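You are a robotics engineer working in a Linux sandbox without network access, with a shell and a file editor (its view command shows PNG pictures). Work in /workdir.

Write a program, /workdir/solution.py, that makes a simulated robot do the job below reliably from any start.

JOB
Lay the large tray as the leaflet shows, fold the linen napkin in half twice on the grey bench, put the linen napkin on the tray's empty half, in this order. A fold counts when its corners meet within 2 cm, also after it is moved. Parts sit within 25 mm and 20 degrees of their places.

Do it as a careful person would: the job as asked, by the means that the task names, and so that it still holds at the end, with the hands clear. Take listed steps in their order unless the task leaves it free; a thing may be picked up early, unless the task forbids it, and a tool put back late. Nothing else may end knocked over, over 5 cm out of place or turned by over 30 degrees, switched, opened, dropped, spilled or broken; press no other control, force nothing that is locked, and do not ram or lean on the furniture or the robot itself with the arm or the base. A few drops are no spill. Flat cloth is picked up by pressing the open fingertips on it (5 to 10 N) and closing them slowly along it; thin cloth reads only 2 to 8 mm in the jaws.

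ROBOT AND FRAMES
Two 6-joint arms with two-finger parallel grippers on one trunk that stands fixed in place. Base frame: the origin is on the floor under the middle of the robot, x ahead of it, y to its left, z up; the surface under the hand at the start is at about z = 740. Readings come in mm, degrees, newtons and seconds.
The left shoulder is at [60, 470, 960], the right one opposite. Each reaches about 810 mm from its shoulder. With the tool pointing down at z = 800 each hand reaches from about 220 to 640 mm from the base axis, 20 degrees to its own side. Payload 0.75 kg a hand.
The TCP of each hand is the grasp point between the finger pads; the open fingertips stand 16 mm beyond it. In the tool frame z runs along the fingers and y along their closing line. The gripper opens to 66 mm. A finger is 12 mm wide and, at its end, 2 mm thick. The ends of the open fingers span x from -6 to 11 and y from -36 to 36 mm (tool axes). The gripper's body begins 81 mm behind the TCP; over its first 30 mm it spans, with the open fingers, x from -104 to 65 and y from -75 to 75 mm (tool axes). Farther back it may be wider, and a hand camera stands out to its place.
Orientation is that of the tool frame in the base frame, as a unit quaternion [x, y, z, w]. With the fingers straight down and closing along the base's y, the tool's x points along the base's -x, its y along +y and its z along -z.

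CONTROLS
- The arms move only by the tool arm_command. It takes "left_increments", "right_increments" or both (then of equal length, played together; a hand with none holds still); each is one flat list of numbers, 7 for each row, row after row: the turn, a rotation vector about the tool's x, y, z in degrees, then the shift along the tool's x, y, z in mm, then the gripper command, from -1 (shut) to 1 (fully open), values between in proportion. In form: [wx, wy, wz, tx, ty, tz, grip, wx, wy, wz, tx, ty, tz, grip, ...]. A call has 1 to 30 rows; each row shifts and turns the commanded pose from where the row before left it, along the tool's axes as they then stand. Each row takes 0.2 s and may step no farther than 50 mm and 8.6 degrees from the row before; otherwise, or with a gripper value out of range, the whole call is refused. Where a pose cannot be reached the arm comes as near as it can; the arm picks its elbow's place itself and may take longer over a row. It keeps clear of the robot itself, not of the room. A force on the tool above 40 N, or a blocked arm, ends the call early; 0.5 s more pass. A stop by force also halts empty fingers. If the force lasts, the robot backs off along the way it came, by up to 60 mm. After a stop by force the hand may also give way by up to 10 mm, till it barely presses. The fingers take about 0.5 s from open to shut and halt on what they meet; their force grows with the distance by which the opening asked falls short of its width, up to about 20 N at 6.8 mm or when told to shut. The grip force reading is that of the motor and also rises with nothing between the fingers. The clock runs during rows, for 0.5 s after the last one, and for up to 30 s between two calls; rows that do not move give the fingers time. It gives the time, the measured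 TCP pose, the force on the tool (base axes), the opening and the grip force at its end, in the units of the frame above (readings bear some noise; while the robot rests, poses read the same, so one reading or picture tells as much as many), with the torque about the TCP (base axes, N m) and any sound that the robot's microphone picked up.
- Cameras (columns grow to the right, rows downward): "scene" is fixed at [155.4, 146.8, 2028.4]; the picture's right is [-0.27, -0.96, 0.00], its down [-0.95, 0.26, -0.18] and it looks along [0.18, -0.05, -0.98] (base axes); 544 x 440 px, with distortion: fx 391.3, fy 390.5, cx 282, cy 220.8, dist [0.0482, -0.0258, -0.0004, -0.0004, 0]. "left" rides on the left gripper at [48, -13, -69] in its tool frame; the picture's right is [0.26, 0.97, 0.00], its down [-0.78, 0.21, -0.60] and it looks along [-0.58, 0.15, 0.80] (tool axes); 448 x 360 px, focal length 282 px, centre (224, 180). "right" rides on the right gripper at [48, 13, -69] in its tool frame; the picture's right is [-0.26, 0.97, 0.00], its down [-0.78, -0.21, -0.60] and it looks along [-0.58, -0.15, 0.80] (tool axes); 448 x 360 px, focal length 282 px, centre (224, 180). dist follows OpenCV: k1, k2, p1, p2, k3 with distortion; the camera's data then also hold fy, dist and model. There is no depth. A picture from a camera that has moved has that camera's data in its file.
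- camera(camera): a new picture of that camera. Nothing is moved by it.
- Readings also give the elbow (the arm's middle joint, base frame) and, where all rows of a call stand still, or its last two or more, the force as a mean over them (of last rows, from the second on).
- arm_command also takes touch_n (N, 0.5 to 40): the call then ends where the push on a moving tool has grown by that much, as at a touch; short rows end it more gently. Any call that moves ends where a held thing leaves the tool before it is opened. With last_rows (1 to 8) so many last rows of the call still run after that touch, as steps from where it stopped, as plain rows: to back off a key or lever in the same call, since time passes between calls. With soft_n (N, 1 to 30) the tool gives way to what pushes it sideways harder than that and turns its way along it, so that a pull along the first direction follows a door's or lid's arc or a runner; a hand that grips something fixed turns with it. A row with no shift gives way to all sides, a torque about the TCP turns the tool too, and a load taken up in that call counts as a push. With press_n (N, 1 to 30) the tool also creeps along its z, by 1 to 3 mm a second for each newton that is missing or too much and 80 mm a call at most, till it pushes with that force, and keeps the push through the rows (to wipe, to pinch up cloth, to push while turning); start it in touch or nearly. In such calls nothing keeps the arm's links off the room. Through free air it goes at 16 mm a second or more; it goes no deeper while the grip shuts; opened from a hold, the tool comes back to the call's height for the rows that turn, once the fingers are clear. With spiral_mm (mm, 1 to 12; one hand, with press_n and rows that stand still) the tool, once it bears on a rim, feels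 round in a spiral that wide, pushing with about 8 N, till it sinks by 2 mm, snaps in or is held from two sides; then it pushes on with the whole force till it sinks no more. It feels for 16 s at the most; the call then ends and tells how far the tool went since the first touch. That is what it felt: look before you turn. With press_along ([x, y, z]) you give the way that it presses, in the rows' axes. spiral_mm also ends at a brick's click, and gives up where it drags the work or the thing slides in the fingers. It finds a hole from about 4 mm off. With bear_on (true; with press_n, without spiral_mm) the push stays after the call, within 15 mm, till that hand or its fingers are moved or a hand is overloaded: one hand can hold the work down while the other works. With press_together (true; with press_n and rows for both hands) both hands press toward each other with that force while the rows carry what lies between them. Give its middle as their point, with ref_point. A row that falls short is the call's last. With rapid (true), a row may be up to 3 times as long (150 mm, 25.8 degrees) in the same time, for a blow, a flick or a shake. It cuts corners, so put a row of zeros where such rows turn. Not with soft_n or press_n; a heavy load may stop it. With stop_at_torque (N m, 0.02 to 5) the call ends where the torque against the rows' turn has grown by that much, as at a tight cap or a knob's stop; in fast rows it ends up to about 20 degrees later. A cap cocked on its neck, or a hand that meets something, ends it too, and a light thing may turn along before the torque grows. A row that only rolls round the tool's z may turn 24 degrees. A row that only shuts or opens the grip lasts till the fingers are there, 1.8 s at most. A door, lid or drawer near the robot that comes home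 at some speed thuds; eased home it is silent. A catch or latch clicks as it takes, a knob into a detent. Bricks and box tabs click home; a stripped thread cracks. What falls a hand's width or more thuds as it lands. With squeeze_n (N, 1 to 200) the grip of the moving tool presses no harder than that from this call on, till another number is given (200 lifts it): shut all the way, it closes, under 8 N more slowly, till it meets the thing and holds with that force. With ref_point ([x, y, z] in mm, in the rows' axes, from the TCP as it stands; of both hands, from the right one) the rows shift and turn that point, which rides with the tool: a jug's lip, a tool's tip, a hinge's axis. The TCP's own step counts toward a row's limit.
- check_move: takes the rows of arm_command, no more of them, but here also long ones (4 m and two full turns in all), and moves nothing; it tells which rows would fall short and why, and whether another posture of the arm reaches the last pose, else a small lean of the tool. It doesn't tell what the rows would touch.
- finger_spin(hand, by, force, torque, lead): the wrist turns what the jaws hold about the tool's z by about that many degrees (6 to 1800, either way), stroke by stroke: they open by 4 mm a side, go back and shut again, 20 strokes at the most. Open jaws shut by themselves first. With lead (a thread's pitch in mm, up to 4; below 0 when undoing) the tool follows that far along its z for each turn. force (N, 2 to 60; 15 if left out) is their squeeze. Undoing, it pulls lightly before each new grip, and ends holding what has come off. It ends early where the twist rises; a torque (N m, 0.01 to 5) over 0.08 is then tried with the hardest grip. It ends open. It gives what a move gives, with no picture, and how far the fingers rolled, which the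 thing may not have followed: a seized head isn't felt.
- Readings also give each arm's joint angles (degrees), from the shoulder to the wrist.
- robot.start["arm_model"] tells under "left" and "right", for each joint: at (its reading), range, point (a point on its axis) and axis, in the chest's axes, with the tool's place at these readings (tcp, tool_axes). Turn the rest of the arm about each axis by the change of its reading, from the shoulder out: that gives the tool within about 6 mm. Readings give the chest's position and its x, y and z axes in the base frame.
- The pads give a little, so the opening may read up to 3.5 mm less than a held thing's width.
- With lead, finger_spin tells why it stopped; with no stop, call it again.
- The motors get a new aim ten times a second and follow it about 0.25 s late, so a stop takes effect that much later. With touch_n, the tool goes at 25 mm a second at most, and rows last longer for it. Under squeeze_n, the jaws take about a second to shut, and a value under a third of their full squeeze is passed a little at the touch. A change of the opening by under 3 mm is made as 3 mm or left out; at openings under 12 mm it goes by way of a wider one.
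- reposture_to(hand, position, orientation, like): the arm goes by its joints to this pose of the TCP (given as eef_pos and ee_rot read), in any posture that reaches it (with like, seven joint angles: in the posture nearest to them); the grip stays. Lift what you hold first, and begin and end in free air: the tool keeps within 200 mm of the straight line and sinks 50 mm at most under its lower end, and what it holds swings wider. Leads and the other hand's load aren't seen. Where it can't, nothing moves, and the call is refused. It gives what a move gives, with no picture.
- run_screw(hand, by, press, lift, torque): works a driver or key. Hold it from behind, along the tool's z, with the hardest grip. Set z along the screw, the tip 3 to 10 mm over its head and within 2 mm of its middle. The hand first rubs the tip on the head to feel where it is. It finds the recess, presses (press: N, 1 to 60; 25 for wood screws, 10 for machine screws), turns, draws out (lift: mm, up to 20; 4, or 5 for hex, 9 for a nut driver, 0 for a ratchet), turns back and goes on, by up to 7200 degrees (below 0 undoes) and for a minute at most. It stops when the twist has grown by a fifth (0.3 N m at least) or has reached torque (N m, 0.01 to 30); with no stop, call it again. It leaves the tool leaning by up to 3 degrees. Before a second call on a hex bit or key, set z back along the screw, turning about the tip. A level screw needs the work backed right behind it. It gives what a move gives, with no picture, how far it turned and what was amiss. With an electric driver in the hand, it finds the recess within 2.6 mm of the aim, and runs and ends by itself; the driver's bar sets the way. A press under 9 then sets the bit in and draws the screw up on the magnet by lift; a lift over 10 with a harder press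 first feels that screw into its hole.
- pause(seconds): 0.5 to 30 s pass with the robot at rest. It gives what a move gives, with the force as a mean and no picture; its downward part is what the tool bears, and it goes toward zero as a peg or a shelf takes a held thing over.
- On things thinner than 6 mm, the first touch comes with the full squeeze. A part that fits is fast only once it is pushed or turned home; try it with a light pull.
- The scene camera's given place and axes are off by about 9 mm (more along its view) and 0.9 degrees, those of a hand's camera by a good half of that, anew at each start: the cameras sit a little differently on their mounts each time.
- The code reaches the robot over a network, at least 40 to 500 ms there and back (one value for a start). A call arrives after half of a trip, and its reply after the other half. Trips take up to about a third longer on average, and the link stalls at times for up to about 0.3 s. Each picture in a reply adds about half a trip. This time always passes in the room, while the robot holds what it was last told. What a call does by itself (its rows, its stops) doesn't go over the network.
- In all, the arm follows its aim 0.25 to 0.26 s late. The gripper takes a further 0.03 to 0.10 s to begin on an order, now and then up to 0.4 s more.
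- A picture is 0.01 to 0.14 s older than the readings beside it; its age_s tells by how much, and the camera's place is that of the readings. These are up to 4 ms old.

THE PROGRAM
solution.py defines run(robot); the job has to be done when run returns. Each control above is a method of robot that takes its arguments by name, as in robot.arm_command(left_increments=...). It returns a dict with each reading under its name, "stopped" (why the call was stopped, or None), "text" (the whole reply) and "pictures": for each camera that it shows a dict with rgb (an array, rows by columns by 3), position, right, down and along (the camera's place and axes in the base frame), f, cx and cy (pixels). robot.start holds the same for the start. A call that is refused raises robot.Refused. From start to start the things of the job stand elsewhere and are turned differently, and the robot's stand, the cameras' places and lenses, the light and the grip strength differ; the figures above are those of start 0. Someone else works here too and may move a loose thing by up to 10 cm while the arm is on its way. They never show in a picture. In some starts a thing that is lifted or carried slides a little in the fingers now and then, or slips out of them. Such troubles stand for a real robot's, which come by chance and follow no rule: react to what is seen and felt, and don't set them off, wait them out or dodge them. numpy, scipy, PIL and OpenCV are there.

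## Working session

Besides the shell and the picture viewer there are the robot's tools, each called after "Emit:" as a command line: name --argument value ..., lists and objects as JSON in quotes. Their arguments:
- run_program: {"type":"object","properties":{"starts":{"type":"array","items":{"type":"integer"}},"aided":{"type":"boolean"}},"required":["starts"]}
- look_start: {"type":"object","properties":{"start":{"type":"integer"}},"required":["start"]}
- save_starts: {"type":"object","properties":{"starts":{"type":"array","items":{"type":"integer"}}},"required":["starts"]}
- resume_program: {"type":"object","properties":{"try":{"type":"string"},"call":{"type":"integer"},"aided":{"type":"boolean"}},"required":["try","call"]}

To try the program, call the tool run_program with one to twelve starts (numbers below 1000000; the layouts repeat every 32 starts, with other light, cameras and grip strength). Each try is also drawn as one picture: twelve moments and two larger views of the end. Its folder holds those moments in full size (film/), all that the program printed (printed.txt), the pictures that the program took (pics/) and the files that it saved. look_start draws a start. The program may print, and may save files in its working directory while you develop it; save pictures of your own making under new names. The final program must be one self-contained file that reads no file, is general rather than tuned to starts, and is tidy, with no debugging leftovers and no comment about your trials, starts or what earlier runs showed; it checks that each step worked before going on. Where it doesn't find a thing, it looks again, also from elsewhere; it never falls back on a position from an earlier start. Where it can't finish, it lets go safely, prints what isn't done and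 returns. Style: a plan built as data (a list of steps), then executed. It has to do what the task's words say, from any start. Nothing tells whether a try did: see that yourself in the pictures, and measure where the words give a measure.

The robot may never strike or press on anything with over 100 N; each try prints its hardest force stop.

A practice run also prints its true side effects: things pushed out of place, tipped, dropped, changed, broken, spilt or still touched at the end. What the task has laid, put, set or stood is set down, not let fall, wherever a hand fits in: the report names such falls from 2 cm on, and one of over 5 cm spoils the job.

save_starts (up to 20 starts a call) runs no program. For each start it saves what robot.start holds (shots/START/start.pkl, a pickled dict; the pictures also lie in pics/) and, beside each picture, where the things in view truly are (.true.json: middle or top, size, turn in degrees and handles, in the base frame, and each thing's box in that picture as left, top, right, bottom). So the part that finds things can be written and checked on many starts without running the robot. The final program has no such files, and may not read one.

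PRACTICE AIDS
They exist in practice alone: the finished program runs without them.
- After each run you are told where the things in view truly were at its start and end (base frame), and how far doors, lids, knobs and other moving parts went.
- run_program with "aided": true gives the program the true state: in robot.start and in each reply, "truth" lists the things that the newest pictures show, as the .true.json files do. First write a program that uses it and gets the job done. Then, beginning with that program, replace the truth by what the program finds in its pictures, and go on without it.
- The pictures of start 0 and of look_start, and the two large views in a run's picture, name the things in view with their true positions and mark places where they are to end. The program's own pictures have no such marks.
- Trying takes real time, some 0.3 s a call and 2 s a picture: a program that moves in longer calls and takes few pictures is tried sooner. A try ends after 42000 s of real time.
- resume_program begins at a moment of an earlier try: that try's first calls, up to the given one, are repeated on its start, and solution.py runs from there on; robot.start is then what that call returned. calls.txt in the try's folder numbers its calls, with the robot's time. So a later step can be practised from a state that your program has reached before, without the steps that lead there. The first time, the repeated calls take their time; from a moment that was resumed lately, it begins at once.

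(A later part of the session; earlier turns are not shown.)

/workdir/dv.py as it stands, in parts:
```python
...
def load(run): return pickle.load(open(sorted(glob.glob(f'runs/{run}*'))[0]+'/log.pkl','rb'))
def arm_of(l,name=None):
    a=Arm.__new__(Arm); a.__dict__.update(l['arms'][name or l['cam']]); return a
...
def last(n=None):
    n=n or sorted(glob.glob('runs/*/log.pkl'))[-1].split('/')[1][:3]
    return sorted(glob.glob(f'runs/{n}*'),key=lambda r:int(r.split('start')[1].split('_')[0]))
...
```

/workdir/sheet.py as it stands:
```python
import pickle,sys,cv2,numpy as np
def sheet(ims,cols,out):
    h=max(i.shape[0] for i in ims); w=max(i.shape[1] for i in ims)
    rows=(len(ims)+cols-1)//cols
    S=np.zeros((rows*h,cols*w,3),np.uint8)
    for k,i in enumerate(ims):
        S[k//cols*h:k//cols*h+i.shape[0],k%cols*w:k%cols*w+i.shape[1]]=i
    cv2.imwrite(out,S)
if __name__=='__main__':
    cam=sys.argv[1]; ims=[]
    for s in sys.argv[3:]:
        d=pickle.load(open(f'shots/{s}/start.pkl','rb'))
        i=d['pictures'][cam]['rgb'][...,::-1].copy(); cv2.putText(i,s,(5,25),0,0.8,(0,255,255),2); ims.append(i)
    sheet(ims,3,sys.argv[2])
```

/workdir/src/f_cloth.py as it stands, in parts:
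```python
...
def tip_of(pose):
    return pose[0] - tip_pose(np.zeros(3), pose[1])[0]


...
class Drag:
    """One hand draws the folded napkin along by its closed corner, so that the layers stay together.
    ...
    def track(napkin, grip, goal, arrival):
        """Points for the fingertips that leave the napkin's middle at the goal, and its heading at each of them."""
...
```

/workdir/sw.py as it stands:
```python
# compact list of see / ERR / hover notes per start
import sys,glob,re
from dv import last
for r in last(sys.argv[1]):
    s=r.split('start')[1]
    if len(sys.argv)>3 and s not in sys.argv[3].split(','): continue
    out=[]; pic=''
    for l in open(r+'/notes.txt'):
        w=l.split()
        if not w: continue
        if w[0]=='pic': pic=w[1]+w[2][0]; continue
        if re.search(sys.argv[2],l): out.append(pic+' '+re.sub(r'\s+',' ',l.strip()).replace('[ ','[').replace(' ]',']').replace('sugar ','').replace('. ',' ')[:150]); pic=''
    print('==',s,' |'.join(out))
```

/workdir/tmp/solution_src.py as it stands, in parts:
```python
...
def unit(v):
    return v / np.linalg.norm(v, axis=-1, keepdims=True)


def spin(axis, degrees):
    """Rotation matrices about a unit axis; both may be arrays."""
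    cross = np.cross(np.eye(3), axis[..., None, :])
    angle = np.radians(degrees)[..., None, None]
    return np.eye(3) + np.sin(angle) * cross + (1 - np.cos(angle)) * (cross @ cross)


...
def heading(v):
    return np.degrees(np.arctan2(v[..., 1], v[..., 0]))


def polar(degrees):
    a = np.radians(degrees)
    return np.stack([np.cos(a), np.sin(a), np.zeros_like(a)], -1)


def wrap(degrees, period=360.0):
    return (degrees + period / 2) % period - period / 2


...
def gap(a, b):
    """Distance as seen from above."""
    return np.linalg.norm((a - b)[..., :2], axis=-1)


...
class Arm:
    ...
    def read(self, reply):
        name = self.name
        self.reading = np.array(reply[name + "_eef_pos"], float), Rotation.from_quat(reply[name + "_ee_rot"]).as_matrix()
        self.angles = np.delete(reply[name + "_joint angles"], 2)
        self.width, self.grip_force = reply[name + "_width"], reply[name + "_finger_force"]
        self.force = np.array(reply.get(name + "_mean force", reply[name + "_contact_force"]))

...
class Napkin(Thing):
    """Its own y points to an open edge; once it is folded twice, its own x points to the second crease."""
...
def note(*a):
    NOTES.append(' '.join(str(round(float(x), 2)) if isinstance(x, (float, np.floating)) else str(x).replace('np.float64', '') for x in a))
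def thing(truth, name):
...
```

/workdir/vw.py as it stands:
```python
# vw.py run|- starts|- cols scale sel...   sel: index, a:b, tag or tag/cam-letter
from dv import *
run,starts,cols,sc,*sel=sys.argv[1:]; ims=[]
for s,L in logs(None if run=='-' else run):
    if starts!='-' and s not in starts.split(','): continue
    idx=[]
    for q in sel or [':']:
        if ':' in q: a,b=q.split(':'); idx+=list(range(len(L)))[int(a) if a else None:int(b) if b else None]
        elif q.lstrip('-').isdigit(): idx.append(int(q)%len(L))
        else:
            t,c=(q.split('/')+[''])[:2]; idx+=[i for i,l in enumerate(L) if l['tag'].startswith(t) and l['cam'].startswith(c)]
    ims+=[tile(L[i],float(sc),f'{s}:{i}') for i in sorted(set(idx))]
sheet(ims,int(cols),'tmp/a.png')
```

Emit:
run_program --starts '[0,1,2,3,4,5,7,9,11,15,34,43]' --aided true

```text
start 0: the program ran to its end; ended at 193 s after 91 calls; force stops 0; side effects: none; picture: runs/033_start0/film.png
truly, at the start (base frame, mm): green saucer middle [326.0, 265.0, 751.0], turned -85.0 degrees; green cup middle [639.0, 252.0, 771.0], turned 117.0 degrees; sugar sachet middle [566.0, -303.0, 781.0], turned -78.0 degrees; linen napkin middle [400.0, -50.0, 740.0], its own corners [[255.0, 85.0, 740.0], [265.0, -195.0, 740.0], [545.0, -185.0, 740.0], [535.0, 95.0, 740.0]], 100% lying open; grey bench top [560.0, -150.0, 740.0], turned -90.0 degrees; tray's empty half top [390.0, -332.0, 748.0], turned -90.0 degrees; microwave timer dial middle [550.0, 827.0, 1007.0], turned to 0.0 degrees (shut 0.0, open 300.0); large wooden tray middle [390.0, -415.0, 748.0], turned -90.0 degrees; sugar holder middle [566.0, -303.0, 752.0], turned -78.0 degrees; leaflet middle [737.0, -483.0, 873.0],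 turned -98.0 degrees
truly, at the end (base frame, mm): green saucer middle [326.0, 265.0, 751.0], turned -85.0 degrees; green cup middle [639.0, 252.0, 771.0], turned 117.0 degrees; sugar sachet middle [566.0, -303.0, 781.0], turned -78.0 degrees; linen napkin middle [414.0, -53.0, 741.0], its own corners [[316.0, 96.0, 740.0], [288.0, -183.0, 740.0], [512.0, -201.0, 745.0], [532.0, 78.0, 740.0]], 81% lying open; grey bench top [560.0, -150.0, 740.0], turned -90.0 degrees; tray's empty half top [390.0, -332.0, 748.0], turned -90.0 degrees; large wooden tray middle [390.0, -415.0, 748.0], turned -90.0 degrees
truly, parts that move: microwave timer dial turns from 0 (shut) to 300 (open) degrees: 0 at the start, 0 to 0 on the way, 0 at the end
Could not trial: the napkin cannot be made out.
Not done: trial.

start 1: the program ran to its end; ended at 191 s after 88 calls; force stops 0; side effects: none; picture: runs/033_start1/film.png
truly, at the start (base frame, mm): green saucer middle [337.0, 254.0, 751.0], turned -117.0 degrees; green cup middle [594.0, 213.0, 771.0], turned 32.0 degrees; sugar sachet middle [635.0, -357.0, 781.0], turned -95.0 degrees; linen napkin middle [450.0, -50.0, 740.0], its own corners [[305.0, 85.0, 740.0], [315.0, -195.0, 740.0], [595.0, -185.0, 740.0], [585.0, 95.0, 740.0]], 100% lying open; grey bench top [610.0, -150.0, 740.0], turned -90.0 degrees; tray's empty half top [440.0, -332.0, 748.0], turned -90.0 degrees; microwave timer dial middle [600.0, 827.0, 1007.0], turned to 0.0 degrees (shut 0.0, open 300.0); microwave power dial middle [600.0, 827.0, 1104.0], turned to 180.0 degrees (shut 0.0, open 180.0); large wooden tray middle [440.0, -415.0, 748.0], turned -90.0 degrees; sugar holder middle [635.0, -357.0, 752.0],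 turned -95.0 degrees; leaflet middle [806.0, -377.0, 873.0], turned -96.0 degrees
truly, at the end (base frame, mm): green saucer middle [337.0, 254.0, 751.0], turned -117.0 degrees; green cup middle [594.0, 213.0, 771.0], turned 32.0 degrees; sugar sachet middle [635.0, -357.0, 781.0], turned -95.0 degrees; linen napkin middle [467.0, -52.0, 742.0], its own corners [[352.0, 88.0, 741.0], [355.0, -193.0, 740.0], [580.0, -190.0, 740.0], [577.0, 89.0, 740.0]], 82% lying open; grey bench top [610.0, -150.0, 740.0], turned -90.0 degrees; tray's empty half top [440.0, -332.0, 748.0], turned -90.0 degrees; large wooden tray middle [440.0, -415.0, 748.0], turned -90.0 degrees
truly, parts that move: microwave timer dial turns from 0 (shut) to 300 (open) degrees: 0 at the start, 0 to 0 on the way, 0 at the end; microwave power dial turns from 0 (shut) to 180 (open) degrees: 180 at the start, 180 to 180 on the way, 180 at the end
Could not trial: the napkin cannot be made out.
Not done: trial.

start 2: the program ran to its end; ended at 205 s after 98 calls; force stops 0; side effects: none; picture: runs/033_start2/film.png
truly, at the start (base frame, mm): green saucer middle [366.0, 304.0, 751.0], turned -102.0 degrees; green cup middle [646.0, 289.0, 771.0], turned 149.0 degrees; sugar sachet middle [629.0, -267.0, 781.0], turned -84.0 degrees; linen napkin middle [450.0, 50.0, 740.0], its own corners [[305.0, 185.0, 740.0], [315.0, -95.0, 740.0], [595.0, -85.0, 740.0], [585.0, 195.0, 740.0]], 100% lying open; grey bench top [610.0, -50.0, 740.0], turned -90.0 degrees; tray's empty half top [440.0, -232.0, 748.0], turned -90.0 degrees; microwave timer dial middle [600.0, 927.0, 1007.0], turned to 0.0 degrees (shut 0.0, open 300.0); microwave power dial middle [600.0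, 927.0, 1104.0], turned to 180.0 degrees (shut 0.0, open 180.0); brass finial middle [400.0, -1040.0, 775.0], turned -90.0 degrees
truly, at the end (base frame, mm): green saucer middle [366.0, 304.0, 751.0], turned -102.0 degrees; green cup middle [646.0, 289.0, 771.0], turned 149.0 degrees; sugar sachet middle [629.0, -267.0, 781.0], turned -84.0 degrees; linen napkin middle [442.0, 47.0, 743.0], its own corners [[329.0, 180.0, 742.0], [331.0, -80.0, 741.0], [570.0, -83.0, 744.0], [530.0, 194.0, 740.0]], 77% lying open; grey bench top [610.0, -50.0, 740.0], turned -90.0 degrees; tray's empty half top [440.0, -232.0, 748.0], turned -90.0 degrees; large wooden tray middle [440.0, -315.0, 748.0], turned -90.0 degrees
truly, parts that move: microwave timer dial turns from 0 (shut) to 300 (open) degrees: 0 at the start, 0 to 0 on the way, 0 at the end; microwave power dial turns from 0 (shut) to 180 (open) degrees: 180 at the start, 180 to 180 on the way, 180 at the end
Could not trial: the napkin is nowhere to be seen.
Not done: trial.

start 3: the program ran to its end; ended at 204 s after 90 calls; force stops 0; side effects: none; picture: runs/033_start3/film.png
truly, at the start (base frame, mm): green saucer middle [417.0, 437.0, 751.0], turned 99.0 degrees; green cup middle [656.0, 191.0, 771.0], turned 133.0 degrees; sugar sachet middle [572.0, -59.0, 781.0], turned -113.0 degrees; linen napkin middle [343.0, 234.0, 740.0], its own corners [[204.0, 375.0, 740.0], [202.0, 95.0, 740.0], [482.0, 93.0, 740.0], [484.0, 373.0, 740.0]], 100% lying open; grey bench top [560.0, 100.0, 740.0], turned -90.0 degrees; tray's empty half top [390.0, -82.0, 748.0], turned -90.0 degrees; large wooden tray middle [390.0, -165.0, 748.0], turned -90.0 degrees; sugar holder middle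 [572.0, -59.0, 752.0], turned -113.0 degrees; leaflet middle [756.0, -176.0, 873.0], turned -99.0 degrees
truly, at the end (base frame, mm): green saucer middle [417.0, 437.0, 751.0], turned 99.0 degrees; green cup middle [656.0, 191.0, 771.0], turned 133.0 degrees; sugar sachet middle [572.0, -59.0, 781.0], turned -113.0 degrees; linen napkin middle [342.0, 239.0, 742.0], its own corners [[245.0, 391.0, 748.0], [215.0, 113.0, 740.0], [434.0, 85.0, 740.0], [473.0, 362.0, 740.0]], 82% lying open; grey bench top [560.0, 100.0, 740.0], turned -90.0 degrees; tray's empty half top [390.0, -82.0, 748.0], turned -90.0 degrees
Could not trial: the napkin cannot be made out.
Not done: trial.

start 4: the program ran to its end; ended at 206 s after 88 calls; force stops 0; side effects: none; picture: runs/033_start4/film.png
truly, at the start (base frame, mm): green saucer middle [359.0, 208.0, 751.0], turned -117.0 degrees; green cup middle [550.0, 223.0, 771.0], turned -72.0 degrees; sugar sachet middle [649.0, -346.0, 781.0], turned -92.0 degrees; linen napkin middle [481.0, -106.0, 740.0], its own corners [[335.0, 28.0, 740.0], [347.0, -252.0, 740.0], [627.0, -240.0, 740.0], [615.0, 40.0, 740.0]], 100% lying open; grey bench top [610.0, -200.0, 740.0], turned -90.0 degrees; tray's empty half top [440.0, -382.0, 748.0], turned -90.0 degrees; large wooden tray middle [440.0, -465.0, 748.0], turned -90.0 degrees
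truly, at the end (base frame, mm): green saucer middle [359.0, 208.0, 751.0], turned -117.0 degrees; green cup middle [550.0, 223.0, 771.0], turned -72.0 degrees; sugar sachet middle [649.0, -346.0, 781.0], turned -92.0 degrees; linen napkin middle [477.0, -105.0, 742.0], its own corners [[352.0, 26.0, 745.0], [378.0, -251.0, 750.0], [610.0, -232.0, 740.0], [573.0, 46.0, 740.0]], 82% lying open; grey bench top [610.0, -200.0, 740.0], turned -90.0 degrees; tray's empty half top [440.0, -382.0, 748.0], turned -90.0 degrees; large wooden tray middle [440.0, -465.0, 748.0], turned -90.0 degrees
Could not trial: the napkin cannot be made out.
Not done: trial.

start 5: the program ran to its end; ended at 233 s after 96 calls; force stops 0; side effects: none; picture: runs/033_start5/film.png
truly, at the start (base frame, mm): green saucer middle [366.0, 334.0, 751.0], turned 16.0 degrees; green cup middle [634.0, 200.0, 771.0], turned 46.0 degrees; sugar sachet middle [581.0, -113.0, 781.0], turned -66.0 degrees; linen napkin middle [400.0, 0.0, 740.0], its own corners [[255.0, 135.0, 740.0], [265.0, -145.0, 740.0], [545.0, -135.0, 740.0], [535.0, 145.0, 740.0]], 100% lying open; grey bench top [560.0, -100.0, 740.0], turned -90.0 degrees; tray's empty half top [390.0, -282.0, 748.0], turned -90.0 degrees; large wooden tray middle [390.0, -365.0, 748.0], turned -90.0 degrees; microwave timer dial middle [550.0, 877.0, 1007.0], turned to 0.0 degrees (shut 0.0, open 300.0); sugar holder middle [581.0, -113.0, 752.0], turned -66.0 degrees
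truly, at the end (base frame, mm): green saucer middle [366.0, 334.0, 751.0], turned 16.0 degrees; green cup middle [634.0, 200.0, 771.0], turned 46.0 degrees; sugar sachet middle [581.0, -113.0, 781.0], turned -66.0 degrees; linen napkin middle [415.0, 0.0, 741.0], its own corners [[283.0, 125.0, 744.0], [322.0, -152.0, 740.0], [542.0, -127.0, 740.0], [513.0, 151.0, 740.0]], 83% lying open; grey bench top [560.0, -100.0, 740.0], turned -90.0 degrees; tray's empty half top [390.0, -282.0, 748.0], turned -90.0 degrees; large wooden tray middle [390.0, -365.0, 748.0], turned -90.0 degrees
truly, parts that move: microwave timer dial turns from 0 (shut) to 300 (open) degrees: 0 at the start, 0 to 0 on the way, 0 at the end
Could not trial: the napkin cannot be made out.
Not done: trial.

start 7: the program ran to its end; ended at 178 s after 90 calls; force stops 0; side effects: none; picture: runs/033_start7/film.png
truly, at the start (base frame, mm): green saucer middle [338.0, 184.0, 751.0], turned -86.0 degrees; green cup middle [524.0, 92.0, 771.0], turned -37.0 degrees; sugar sachet middle [629.0, -354.0, 781.0], turned -80.0 degrees; linen napkin middle [450.0, -150.0, 740.0], its own corners [[305.0, -15.0, 740.0], [315.0, -295.0, 740.0], [595.0, -285.0, 740.0], [585.0, -5.0, 740.0]], 100% lying open; grey bench top [610.0, -250.0, 740.0], turned -90.0 degrees; tray's empty half top [440.0, -432.0, 748.0], turned -90.0 degrees; large wooden tray middle [440.0, -515.0, 748.0], turned -90.0 degrees; sugar holder middle [629.0, -354.0, 752.0], turned -80.0 degrees
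truly, at the end (base frame, mm): green saucer middle [338.0, 184.0, 751.0], turned -86.0 degrees; green cup middle [524.0, 92.0, 771.0], turned -37.0 degrees; sugar sachet middle [629.0, -354.0, 781.0], turned -80.0 degrees; linen napkin middle [459.0, -142.0, 741.0], its own corners [[352.0, -1.0, 740.0], [349.0, -281.0, 741.0], [574.0, -281.0, 741.0], [565.0, -1.0, 740.0]], 79% lying open; grey bench top [610.0, -250.0, 740.0], turned -90.0 degrees; tray's empty half top [440.0, -432.0, 748.0], turned -90.0 degrees; large wooden tray middle [440.0, -515.0, 748.0], turned -90.0 degrees
Could not trial: the napkin cannot be made out.
Not done: trial.

start 9: the program ran to its end; ended at 211 s after 89 calls; force stops 0; side effects: none; picture: runs/033_start9/film.png
truly, at the start (base frame, mm): green saucer middle [356.0, 323.0, 751.0], turned -86.0 degrees; green cup middle [665.0, 180.0, 771.0], turned -74.0 degrees; sugar sachet middle [629.0, -223.0, 781.0], turned -75.0 degrees; linen napkin middle [442.0, 42.0, 740.0], its own corners [[290.0, 168.0, 740.0], [316.0, -110.0, 740.0], [594.0, -84.0, 740.0], [568.0, 194.0, 740.0]], 100% lying open; grey bench top [610.0, -50.0, 740.0], turned -90.0 degrees; tray's empty half top [440.0, -232.0, 748.0], turned -90.0 degrees
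truly, at the end (base frame, mm): green saucer middle [356.0, 323.0, 751.0], turned -86.0 degrees; green cup middle [665.0, 180.0, 771.0], turned -74.0 degrees; sugar sachet middle [629.0, -223.0, 781.0], turned -75.0 degrees; linen napkin middle [455.0, 44.0, 742.0], its own corners [[339.0, 176.0, 749.0], [353.0, -102.0, 740.0], [577.0, -89.0, 744.0], [558.0, 190.0, 740.0]], 82% lying open; grey bench top [610.0, -50.0, 740.0], turned -90.0 degrees; tray's empty half top [440.0, -232.0, 748.0], turned -90.0 degrees; large wooden tray middle [440.0, -315.0, 748.0], turned -90.0 degrees
Could not trial: the napkin cannot be made out.
Not done: trial.

start 11: the program ran to its end; ended at 187 s after 92 calls; force stops 0; side effects: none; picture: runs/033_start11/film.png
truly, at the start (base frame, mm): green saucer middle [400.0, 396.0, 751.0], turned -84.0 degrees; green cup middle [582.0, 274.0, 771.0], turned -81.0 degrees; sugar sachet middle [566.0, -218.0, 781.0], turned -94.0 degrees; linen napkin middle [386.0, 16.0, 740.0], its own corners [[239.0, 148.0, 740.0], [254.0, -131.0, 740.0], [533.0, -116.0, 740.0], [518.0, 163.0, 740.0]], 100% lying open; grey bench top [560.0, -100.0, 740.0], turned -90.0 degrees; tray's empty half top [390.0, -282.0, 748.0], turned -90.0 degrees; sugar holder middle [566.0, -218.0, 752.0], turned -94.0 degrees; large wooden tray middle [390.0, -365.0, 748.0], turned -90.0 degrees; leaflet middle [733.0, -239.0, 873.0], turned -95.0 degrees
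truly, at the end (base frame, mm): green saucer middle [400.0, 396.0, 751.0], turned -84.0 degrees; green cup middle [582.0, 274.0, 771.0], turned -81.0 degrees; sugar sachet middle [566.0, -218.0, 781.0], turned -94.0 degrees; linen napkin middle [396.0, 15.0, 741.0], its own corners [[312.0, 171.0, 740.0], [265.0, -105.0, 744.0], [489.0, -138.0, 751.0], [524.0, 139.0, 740.0]], 81% lying open; grey bench top [560.0, -100.0, 740.0], turned -90.0 degrees; tray's empty half top [390.0, -282.0, 748.0], turned -90.0 degrees; large wooden tray middle [390.0, -365.0, 748.0], turned -90.0 degrees
Could not trial: the napkin cannot be made out.
Not done: trial.

start 15: the program ran to its end; ended at 206 s after 91 calls; force stops 0; side effects: none; picture: runs/033_start15/film.png
truly, at the start (base frame, mm): green saucer middle [418.0, 281.0, 751.0], turned 174.0 degrees; green cup middle [701.0, 187.0, 771.0], turned 86.0 degrees; sugar sachet middle [621.0, -116.0, 781.0], turned -87.0 degrees; linen napkin middle [450.0, 50.0, 740.0], its own corners [[305.0, 185.0, 740.0], [315.0, -95.0, 740.0], [595.0, -85.0, 740.0], [585.0, 195.0, 740.0]], 100% lying open; grey bench top [610.0, -50.0, 740.0], turned -90.0 degrees; tray's empty half top [440.0, -232.0, 748.0], turned -90.0 degrees; brass finial middle [450.0, -1040.0, 775.0], turned -90.0 degrees
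truly, at the end (base frame, mm): green saucer middle [418.0, 281.0, 751.0], turned 174.0 degrees; green cup middle [701.0, 187.0, 771.0], turned 86.0 degrees; sugar sachet middle [621.0, -116.0, 781.0], turned -87.0 degrees; linen napkin middle [476.0, 47.0, 741.0], its own corners [[368.0, 188.0, 740.0], [365.0, -93.0, 740.0], [580.0, -94.0, 740.0], [586.0, 186.0, 740.0]], 79% lying open; grey bench top [610.0, -50.0, 740.0], turned -90.0 degrees; tray's empty half top [440.0, -232.0, 748.0], turned -90.0 degrees; large wooden tray middle [440.0, -315.0, 748.0], turned -90.0 degrees
Could not trial: the napkin cannot be made out.
Not done: trial.

start 34: the program ran to its end; ended at 199 s after 89 calls; force stops 0; side effects: none; picture: runs/033_start34/film.png
truly, at the start (base frame, mm): green saucer middle [366.0, 304.0, 751.0], turned -102.0 degrees; green cup middle [646.0, 289.0, 771.0], turned 149.0 degrees; sugar sachet middle [629.0, -267.0, 781.0], turned -84.0 degrees; linen napkin middle [450.0, 50.0, 740.0], its own corners [[305.0, 185.0, 740.0], [315.0, -95.0, 740.0], [595.0, -85.0, 740.0], [585.0, 195.0, 740.0]], 100% lying open; grey bench top [610.0, -50.0, 740.0], turned -90.0 degrees; tray's empty half top [440.0, -232.0, 748.0], turned -90.0 degrees; large wooden tray middle [440.0, -315.0, 748.0], turned -90.0 degrees; sugar holder middle [629.0, -267.0, 752.0], turned -84.0 degrees
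truly, at the end (base frame, mm): green saucer middle [366.0, 304.0, 751.0], turned -102.0 degrees; green cup middle [646.0, 289.0, 771.0], turned 149.0 degrees; sugar sachet middle [629.0, -267.0, 781.0], turned -84.0 degrees; linen napkin middle [450.0, 52.0, 741.0], its own corners [[338.0, 192.0, 743.0], [340.0, -88.0, 740.0], [561.0, -89.0, 743.0], [564.0, 191.0, 740.0]], 82% lying open; grey bench top [610.0, -50.0, 740.0], turned -90.0 degrees; tray's empty half top [440.0, -232.0, 748.0], turned -90.0 degrees; large wooden tray middle [440.0, -315.0, 748.0], turned -90.0 degrees
Could not trial: the napkin cannot be made out.
Not done: trial.

start 43: the program ran to its end; ended at 193 s after 89 calls; force stops 0; side effects: none; picture: runs/033_start43/film.png
truly, at the start (base frame, mm): green saucer middle [400.0, 396.0, 751.0], turned -84.0 degrees; green cup middle [582.0, 274.0, 771.0], turned -81.0 degrees; sugar sachet middle [566.0, -218.0, 781.0], turned -94.0 degrees; linen napkin middle [386.0, 16.0, 740.0], its own corners [[239.0, 148.0, 740.0], [254.0, -131.0, 740.0], [533.0, -116.0, 740.0], [518.0, 163.0, 740.0]], 100% lying open; grey bench top [560.0, -100.0, 740.0], turned -90.0 degrees; tray's empty half top [390.0, -282.0, 748.0], turned -90.0 degrees; sugar holder middle [566.0, -218.0, 752.0], turned -94.0 degrees; large wooden tray middle [390.0, -365.0, 748.0], turned -90.0 degrees; leaflet middle [733.0, -239.0, 873.0], turned -95.0 degrees
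truly, at the end (base frame, mm): green saucer middle [400.0, 396.0, 751.0], turned -84.0 degrees; green cup middle [582.0, 274.0, 771.0], turned -81.0 degrees; sugar sachet middle [566.0, -218.0, 781.0], turned -94.0 degrees; linen napkin middle [392.0, 12.0, 742.0], its own corners [[285.0, 156.0, 743.0], [272.0, -124.0, 740.0], [507.0, -127.0, 748.0], [504.0, 152.0, 745.0]], 82% lying open; grey bench top [560.0, -100.0, 740.0], turned -90.0 degrees; tray's empty half top [390.0, -282.0, 748.0], turned -90.0 degrees; large wooden tray middle [390.0, -365.0, 748.0], turned -90.0 degrees
Could not trial: the napkin cannot be made out.
Not done: trial.
```

```bash
cd /workdir; python3 sw.py 033 "^(TRIAL|STOP)" | sed 's/TRIAL //g; s/np.float64//g' | cut -c1-330; python3 - <<'EOF'
import pickle,glob
for s in (34,1,15):
    C=pickle.load(open(f'runs/033_start{s}/calls.pkl','rb'))
    k=[i for i,c in enumerate(C) if c['reply']['right_width']<10][0]
    print(s,[(c['reply']['left_width'],c['reply']['right_width'],round(c['reply']['right_contact_force'][2])) for c in C[k:k+24]])
EOF
python3 vw.py 033 34,1,15 5 0.8 lifted/r spread "locate nap"
```

```text
== 0 24r 52 pitch [(12.0), (-4.0)] drawn [[36, 25], [28, 29]] top 18.0 w [1.9, 1.9] [1.9, 1.9] False |26r flat [226.0, 280.0, 224.0, 280.0] 13.0
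== 1 23r 56 pitch [(12.0), (-4.0)] drawn [[35, 32], [39, 29]] top 12.0 w [2.0, 1.8] [2.0, 1.8] False |25r flat [232.0, 276.0, 233.0, 279.0] 21.0
== 2 23r 56 pitch [(-4.0), (12.0)] drawn [[38, 30], [31, 38]] top 20.0 w [1.6, 1.6] [1.6, 1.6] False |25r flat [197.0, 265.0, 235.0, 276.0] 24.0
== 3 23r 56 pitch [(8.0), (24.0)] drawn [[38, 28], [28, 34]] top 22.0 w [1.7, 1.7] [1.7, 1.7] False |25r flat [230.0, 279.0, 220.0, 279.0] 17.0
== 4 23r 52 pitch [(16.0), (-4.0)] drawn [[32, 22], [28, 27]] top 21.0 w [1.7, 1.7] [1.7, 1.7] False |25r flat [220.0, 278.0, 231.0, 279.0] 27.0
== 5 25r 56 pitch [(-4.0), (12.0)] drawn [[39, 28], [24, 30]] top 14.0 w [1.8, 6.6] [1.8, 1.8] False |27r flat [231.0, 280.0, 230.0, 280.0] 10.0
== 7 23r 44 pitch [(16.0), (-4.0)] drawn [[22, 32], [25, 32]] top 14.0 w [1.6, 1.8] [1.6, 1.6] False |25r flat [222.0, 277.0, 225.0, 280.0] 19.0
== 9 23r 52 pitch [(-4.0), (12.0)] drawn [[23, 30], [25, 33]] top 19.0 w [1.5, 1.9] [1.5, 1.9] False |25r flat [221.0, 277.0, 227.0, 279.0] 21.0
== 11 23r 48 pitch [(-4.0), (12.0)] drawn [[27, 27], [25, 26]] top 15.0 w [1.5, 1.5] [1.5, 1.5] False |25r flat [214.0, 279.0, 223.0, 277.0] 17.0
== 15 23r 52 pitch [(-4.0), (12.0)] drawn [[29, 27], [27, 34]] top 11.0 w [1.5, 1.7] [1.5, 1.7] False |25r flat [215.0, 280.0, 215.0, 280.0] 11.0
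== 34 23r 52 pitch [(-4.0), (12.0)] drawn [[24, 29], [30, 33]] top 12.0 w [1.6, 2.0] [1.6, 2.0] False |25r flat [230.0, 280.0, 218.0, 280.0] 21.0
== 43 23r 48 pitch [(-4.0), (12.0)] drawn [[25, 25], [25, 24]] top 14.0 w [1.7, 1.7] [1.7, 1.7] False |25r flat [226.0, 279.0, 237.0, 278.0] 23.0
34 [(1.6, 2.0, 15), (1.6, 2.0, -6), (1.6, 2.0, -4), (1.6, 2.0, 2), (15.6, 16.0, 2), (15.6, 16.0, -6), (31.6, 32.0, -5), (31.6, 32.0, 4), (31.6, 32.0, 4), (31.6, 32.0, 4), (31.6, 31.6, 13), (65.9, 65.9, 1), (65.9, 65.9, -6), (32.0, 32.0, -4), (32.0, 32.0, 3), (32.0, 32.0, 3), (32.0, 32.0, 5), (32.0, 32.0, 15), (32.0, 32.0, 12), (37.8, 37.8, 0), (65.9, 65.9, -5), (65.9, 65.9, -6), (65.9, 65.9, -4), (65.9, 65.9, -4)]
1 [(2.0, 1.8, 9), (2.0, 1.8, -6), (2.0, 1.8, -4), (2.0, 1.8, 3), (16.0, 15.8, 3), (16.0, 15.8, -6), (31.9, 31.8, -5), (31.9, 31.8, 3), (31.9, 31.8, 2), (31.8, 31.8, 3), (31.9, 31.6, 14), (65.2, 65.0, 14), (65.9, 65.7, -5), (32.1, 31.6, -5), (32.1, 31.6, 4), (32.1, 31.6, 2), (32.1, 31.6, 5), (32.1, 31.6, 15), (64.8, 65.2, 11), (65.9, 65.9, -5), (65.9, 65.9, -3), (65.9, 65.9, -3), (65.9, 65.9, -4), (65.9, 65.9, 1)]
15 [(1.5, 1.7, 17), (1.5, 1.7, -5), (1.5, 1.7, -4), (1.5, 1.7, 3), (15.5, 15.7, 0), (15.5, 15.7, -5), (31.6, 31.6, -3), (31.6, 31.6, 3), (31.6, 31.6, 2), (31.6, 31.6, 3), (31.6, 31.5, 8), (31.6, 31.6, 6), (65.5, 65.9, 0), (65.9, 65.9, -5), (31.9, 32.1, -5), (31.9, 32.1, 3), (31.9, 32.1, 3), (31.8, 32.1, 6), (31.9, 32.1, 14), (31.9, 32.1, 15), (65.5, 65.9, 1), (65.9, 65.9, -5), (65.9, 65.9, -3), (65.9, 65.9, -4)]
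```

View /workdir/tmp/a.png

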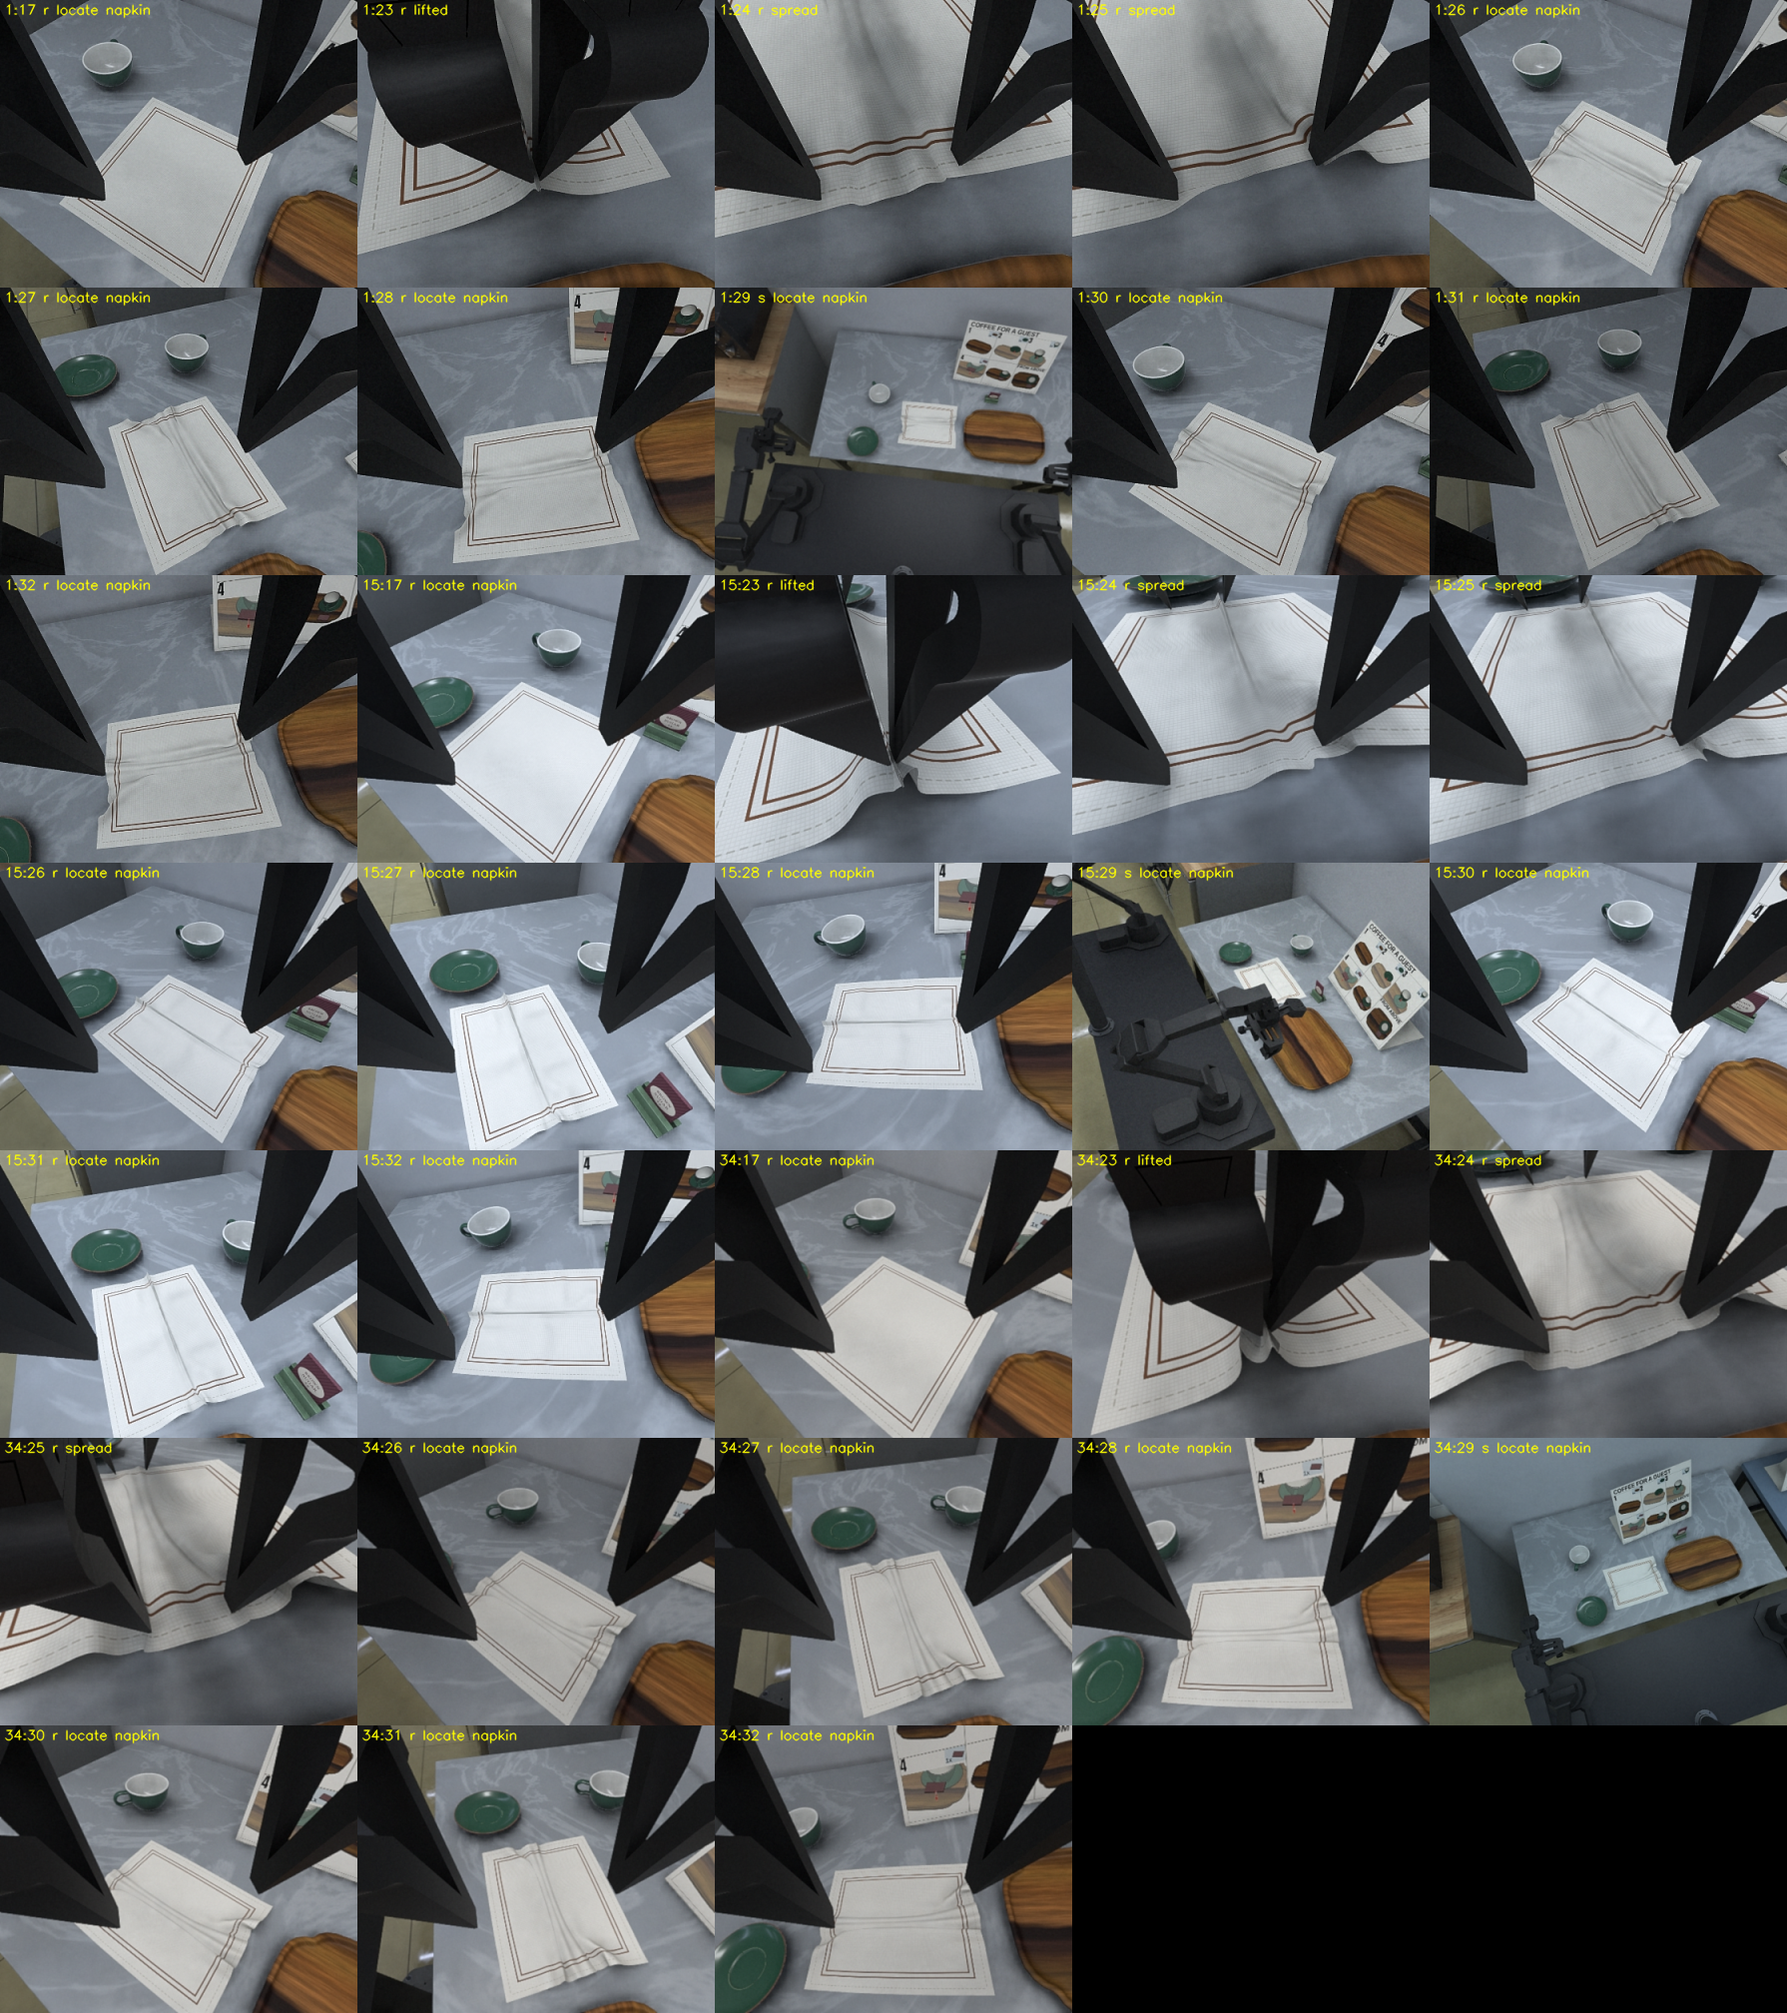

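```bash
cd /workdir
cat > t31.py <<'EOF'
# carry: final napkin place relative to the hand, and the tractrix length that fits
from dv import *
import json,re
def nums(s): return [float(x) for x in re.findall(r'-?\d+\.?\d*',s)]
data=[]
for run in sys.argv[1:]:
  for r in last(run):
    s=r.split('start')[1]; L=pickle.load(open(r+'/log.pkl','rb')); N=open(r+'/notes.txt').read().split('\n')
    pos={int(l.split()[1]):k for k,l in enumerate(N) if l.startswith('pic ')}
    dr=[i for i,l in enumerate(L) if l['tag']=='drawn']
    if not dr or not any(x.startswith('RESULT carry') for x in N): continue
    i=dr[0]; before=N[:pos[i]]
    c=A(json.loads([x for x in before if x.startswith('corners')][-1][8:].split(']] ')[0]+']]')); c=np.c_[c,np.full(4,742.5)]
    see=[x for x in before if x.startswith('see napkin')][-1]; v=nums(see); centre=A(v[1:4]); yaw0=wrap(v[4]-heading(c[0]-c[1]),90)+heading(c[0]-c[1])
    planned=nums([x for x in before if x.startswith('option taken')][-1])[-1]
    k=next(k for k,x in enumerate(N) if x.startswith('RESULT carry')); res=nums(N[k]); c1=A(json.loads([x for x in N[:k] if x.startswith('corners')][-1][8:].split(']] ')[0]+']]'))
    v=nums([x for x in N[:k] if x.startswith('see napkin')][-1]); centre1=A(v[1:4]); goal=centre1-A(res[:3])
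    n=Napkin(); n.folds=2; n.centre,n.yaw=centre,yaw0
    grip=c[3]+unit(c[0]-c[3])*22-polar(yaw0)*34; grip[2]=742
    tr=[Drag.track(n,grip,goal,-55+a) for a in (0,-15,15,-30,30)]; pts=min(tr,key=lambda t:abs(t[1][-1]-planned))[0]
    tip=tip_of(arm_of(L[i]).pose); y1=res[3]
    def sim(l):
        P=np.concatenate([np.linspace(a,b,10) for a,b in zip(pts,pts[1:])]); h0=heading(grip-centre); m=P[0]-polar(h0)*l
        for p in P: m=p+polar(heading(m-p))*l
        return yaw0+wrap(heading(P[-1]-m)-h0)
    print(run,s,'span',round(gap(goal,centre)),'yaw0',round(yaw0),'planned',round(planned),'got',round(y1),'sim',[round(sim(l)) for l in (55,80,100,130,170)],'off',A(res[:2]).round(),'start rel',(spin(Z,-yaw0)@(centre-grip))[:2].round(),'end rel',(spin(Z,-y1)@(centre1-tip))[:2].round(),'tip err',(tip-pts[-1])[:2].round())
EOF
python3 t31.py 031 032
```

```text
031 40 span 348 yaw0 1 planned -6 got -8 sim [-7, -10, -11, -13, -13] off [-11.   6.] start rel [-26.  39.] end rel [-29.  31.] tip err [-3.  4.]
031 41 span 267 yaw0 1 planned -8 got 2 sim [-8, -10, -11, -11, -11] off [-5. -6.] start rel [-28.  41.] end rel [-21.  27.] tip err [-0.  3.]
031 42 span 263 yaw0 19 planned -13 got -2 sim [-15, -17, -18, -17, -15] off [-10.  15.] start rel [-26.  36.] end rel [-22.  42.] tip err [-1.  5.]
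031 43 span 278 yaw0 -2 planned -12 got -12 sim [-13, -16, -18, -18, -18] off [-9.  8.] start rel [-28.  37.] end rel [-30.  31.] tip err [-1.  4.]
031 45 span 354 yaw0 -1 planned -10 got -9 sim [-11, -14, -16, -17, -18] off [-10.  14.] start rel [-27.  36.] end rel [-31.  36.] tip err [-1.  6.]
031 46 span 268 yaw0 18 planned -13 got -5 sim [-15, -18, -18, -17, -15] off [-15.  10.] start rel [-27.  36.] end rel [-27.  37.] tip err [-4.  4.]
031 65 span 346 yaw0 1 planned -8 got -10 sim [-9, -11, -12, -14, -14] off [-18.  12.] start rel [-30.  42.] end rel [-41.  39.] tip err [-3.  4.]
031 67 span 229 yaw0 -8 planned -5 got 7 sim [-6, -9, -10, -11, -12] off [-10.  -9.] start rel [-21.  35.] end rel [-21.  22.] tip err [ 1. -0.]
031 70 span 355 yaw0 0 planned -5 got 6 sim [-6, -9, -11, -12, -13] off [-8.  4.] start rel [-26.  40.] end rel [-19.  38.] tip err [-2.  1.]
031 71 span 447 yaw0 3 planned -6 got -1 sim [-8, -11, -12, -14, -16] off [-22.   7.] start rel [-26.  38.] end rel [-36.  33.] tip err [-4.  6.]
032 0 span 283 yaw0 23 planned -19 got -13 sim [-22, -27, -29, -29, -27] off [-10.   8.] start rel [-27.  39.] end rel [-27.  36.] tip err [1. 4.]
032 2 span 249 yaw0 -4 planned -18 got -8 sim [-20, -23, -25, -25, -25] off [-10.   1.] start rel [-29.  38.] end rel [-25.  34.] tip err [0. 1.]
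032 3 span 208 yaw0 -11 planned -25 got 9 sim [-24, -29, -31, -31, -30] off [-36. -32.] start rel [-29.  46.] end rel [-35.  18.] tip err [-1.  1.]
032 4 span 389 yaw0 -1 planned -10 got 8 sim [-12, -16, -18, -21, -22] off [ 2. -2.] start rel [-27.  37.] end rel [-5. 29.] tip err [-3.  2.]
032 5 span 329 yaw0 -18 planned -12 got -6 sim [-13, -19, -22, -25, -27] off [-8.  4.] start rel [-26.  41.] end rel [-23.  36.] tip err [-1.  4.]
032 15 span 235 yaw0 3 planned -17 got -8 sim [-20, -23, -24, -24, -22] off [-13.   4.] start rel [-26.  36.] end rel [-27.  32.] tip err [1. 3.]
```

```bash
cd /workdir && python3 vw.py 032 3 4 0.9 38:46; grep -E "^option|REL pinch r level -2|REL drawn" runs/032_start3/notes.txt | cut -c1-200
```

```text
option 0 right 4.37 90.0 32.0 0.0 30.0 -26.36
option taken right 4.37 -26.36
option 0 right 3.82 90.0 40.0 -8.0 30.0 -25.21
option taken right 3.82 -25.21
REL pinch r level -2.4 -2.5 shift -0.5 -18.5 z 1.6 F 4 w 2.0 None
REL drawn 2.0 None
```

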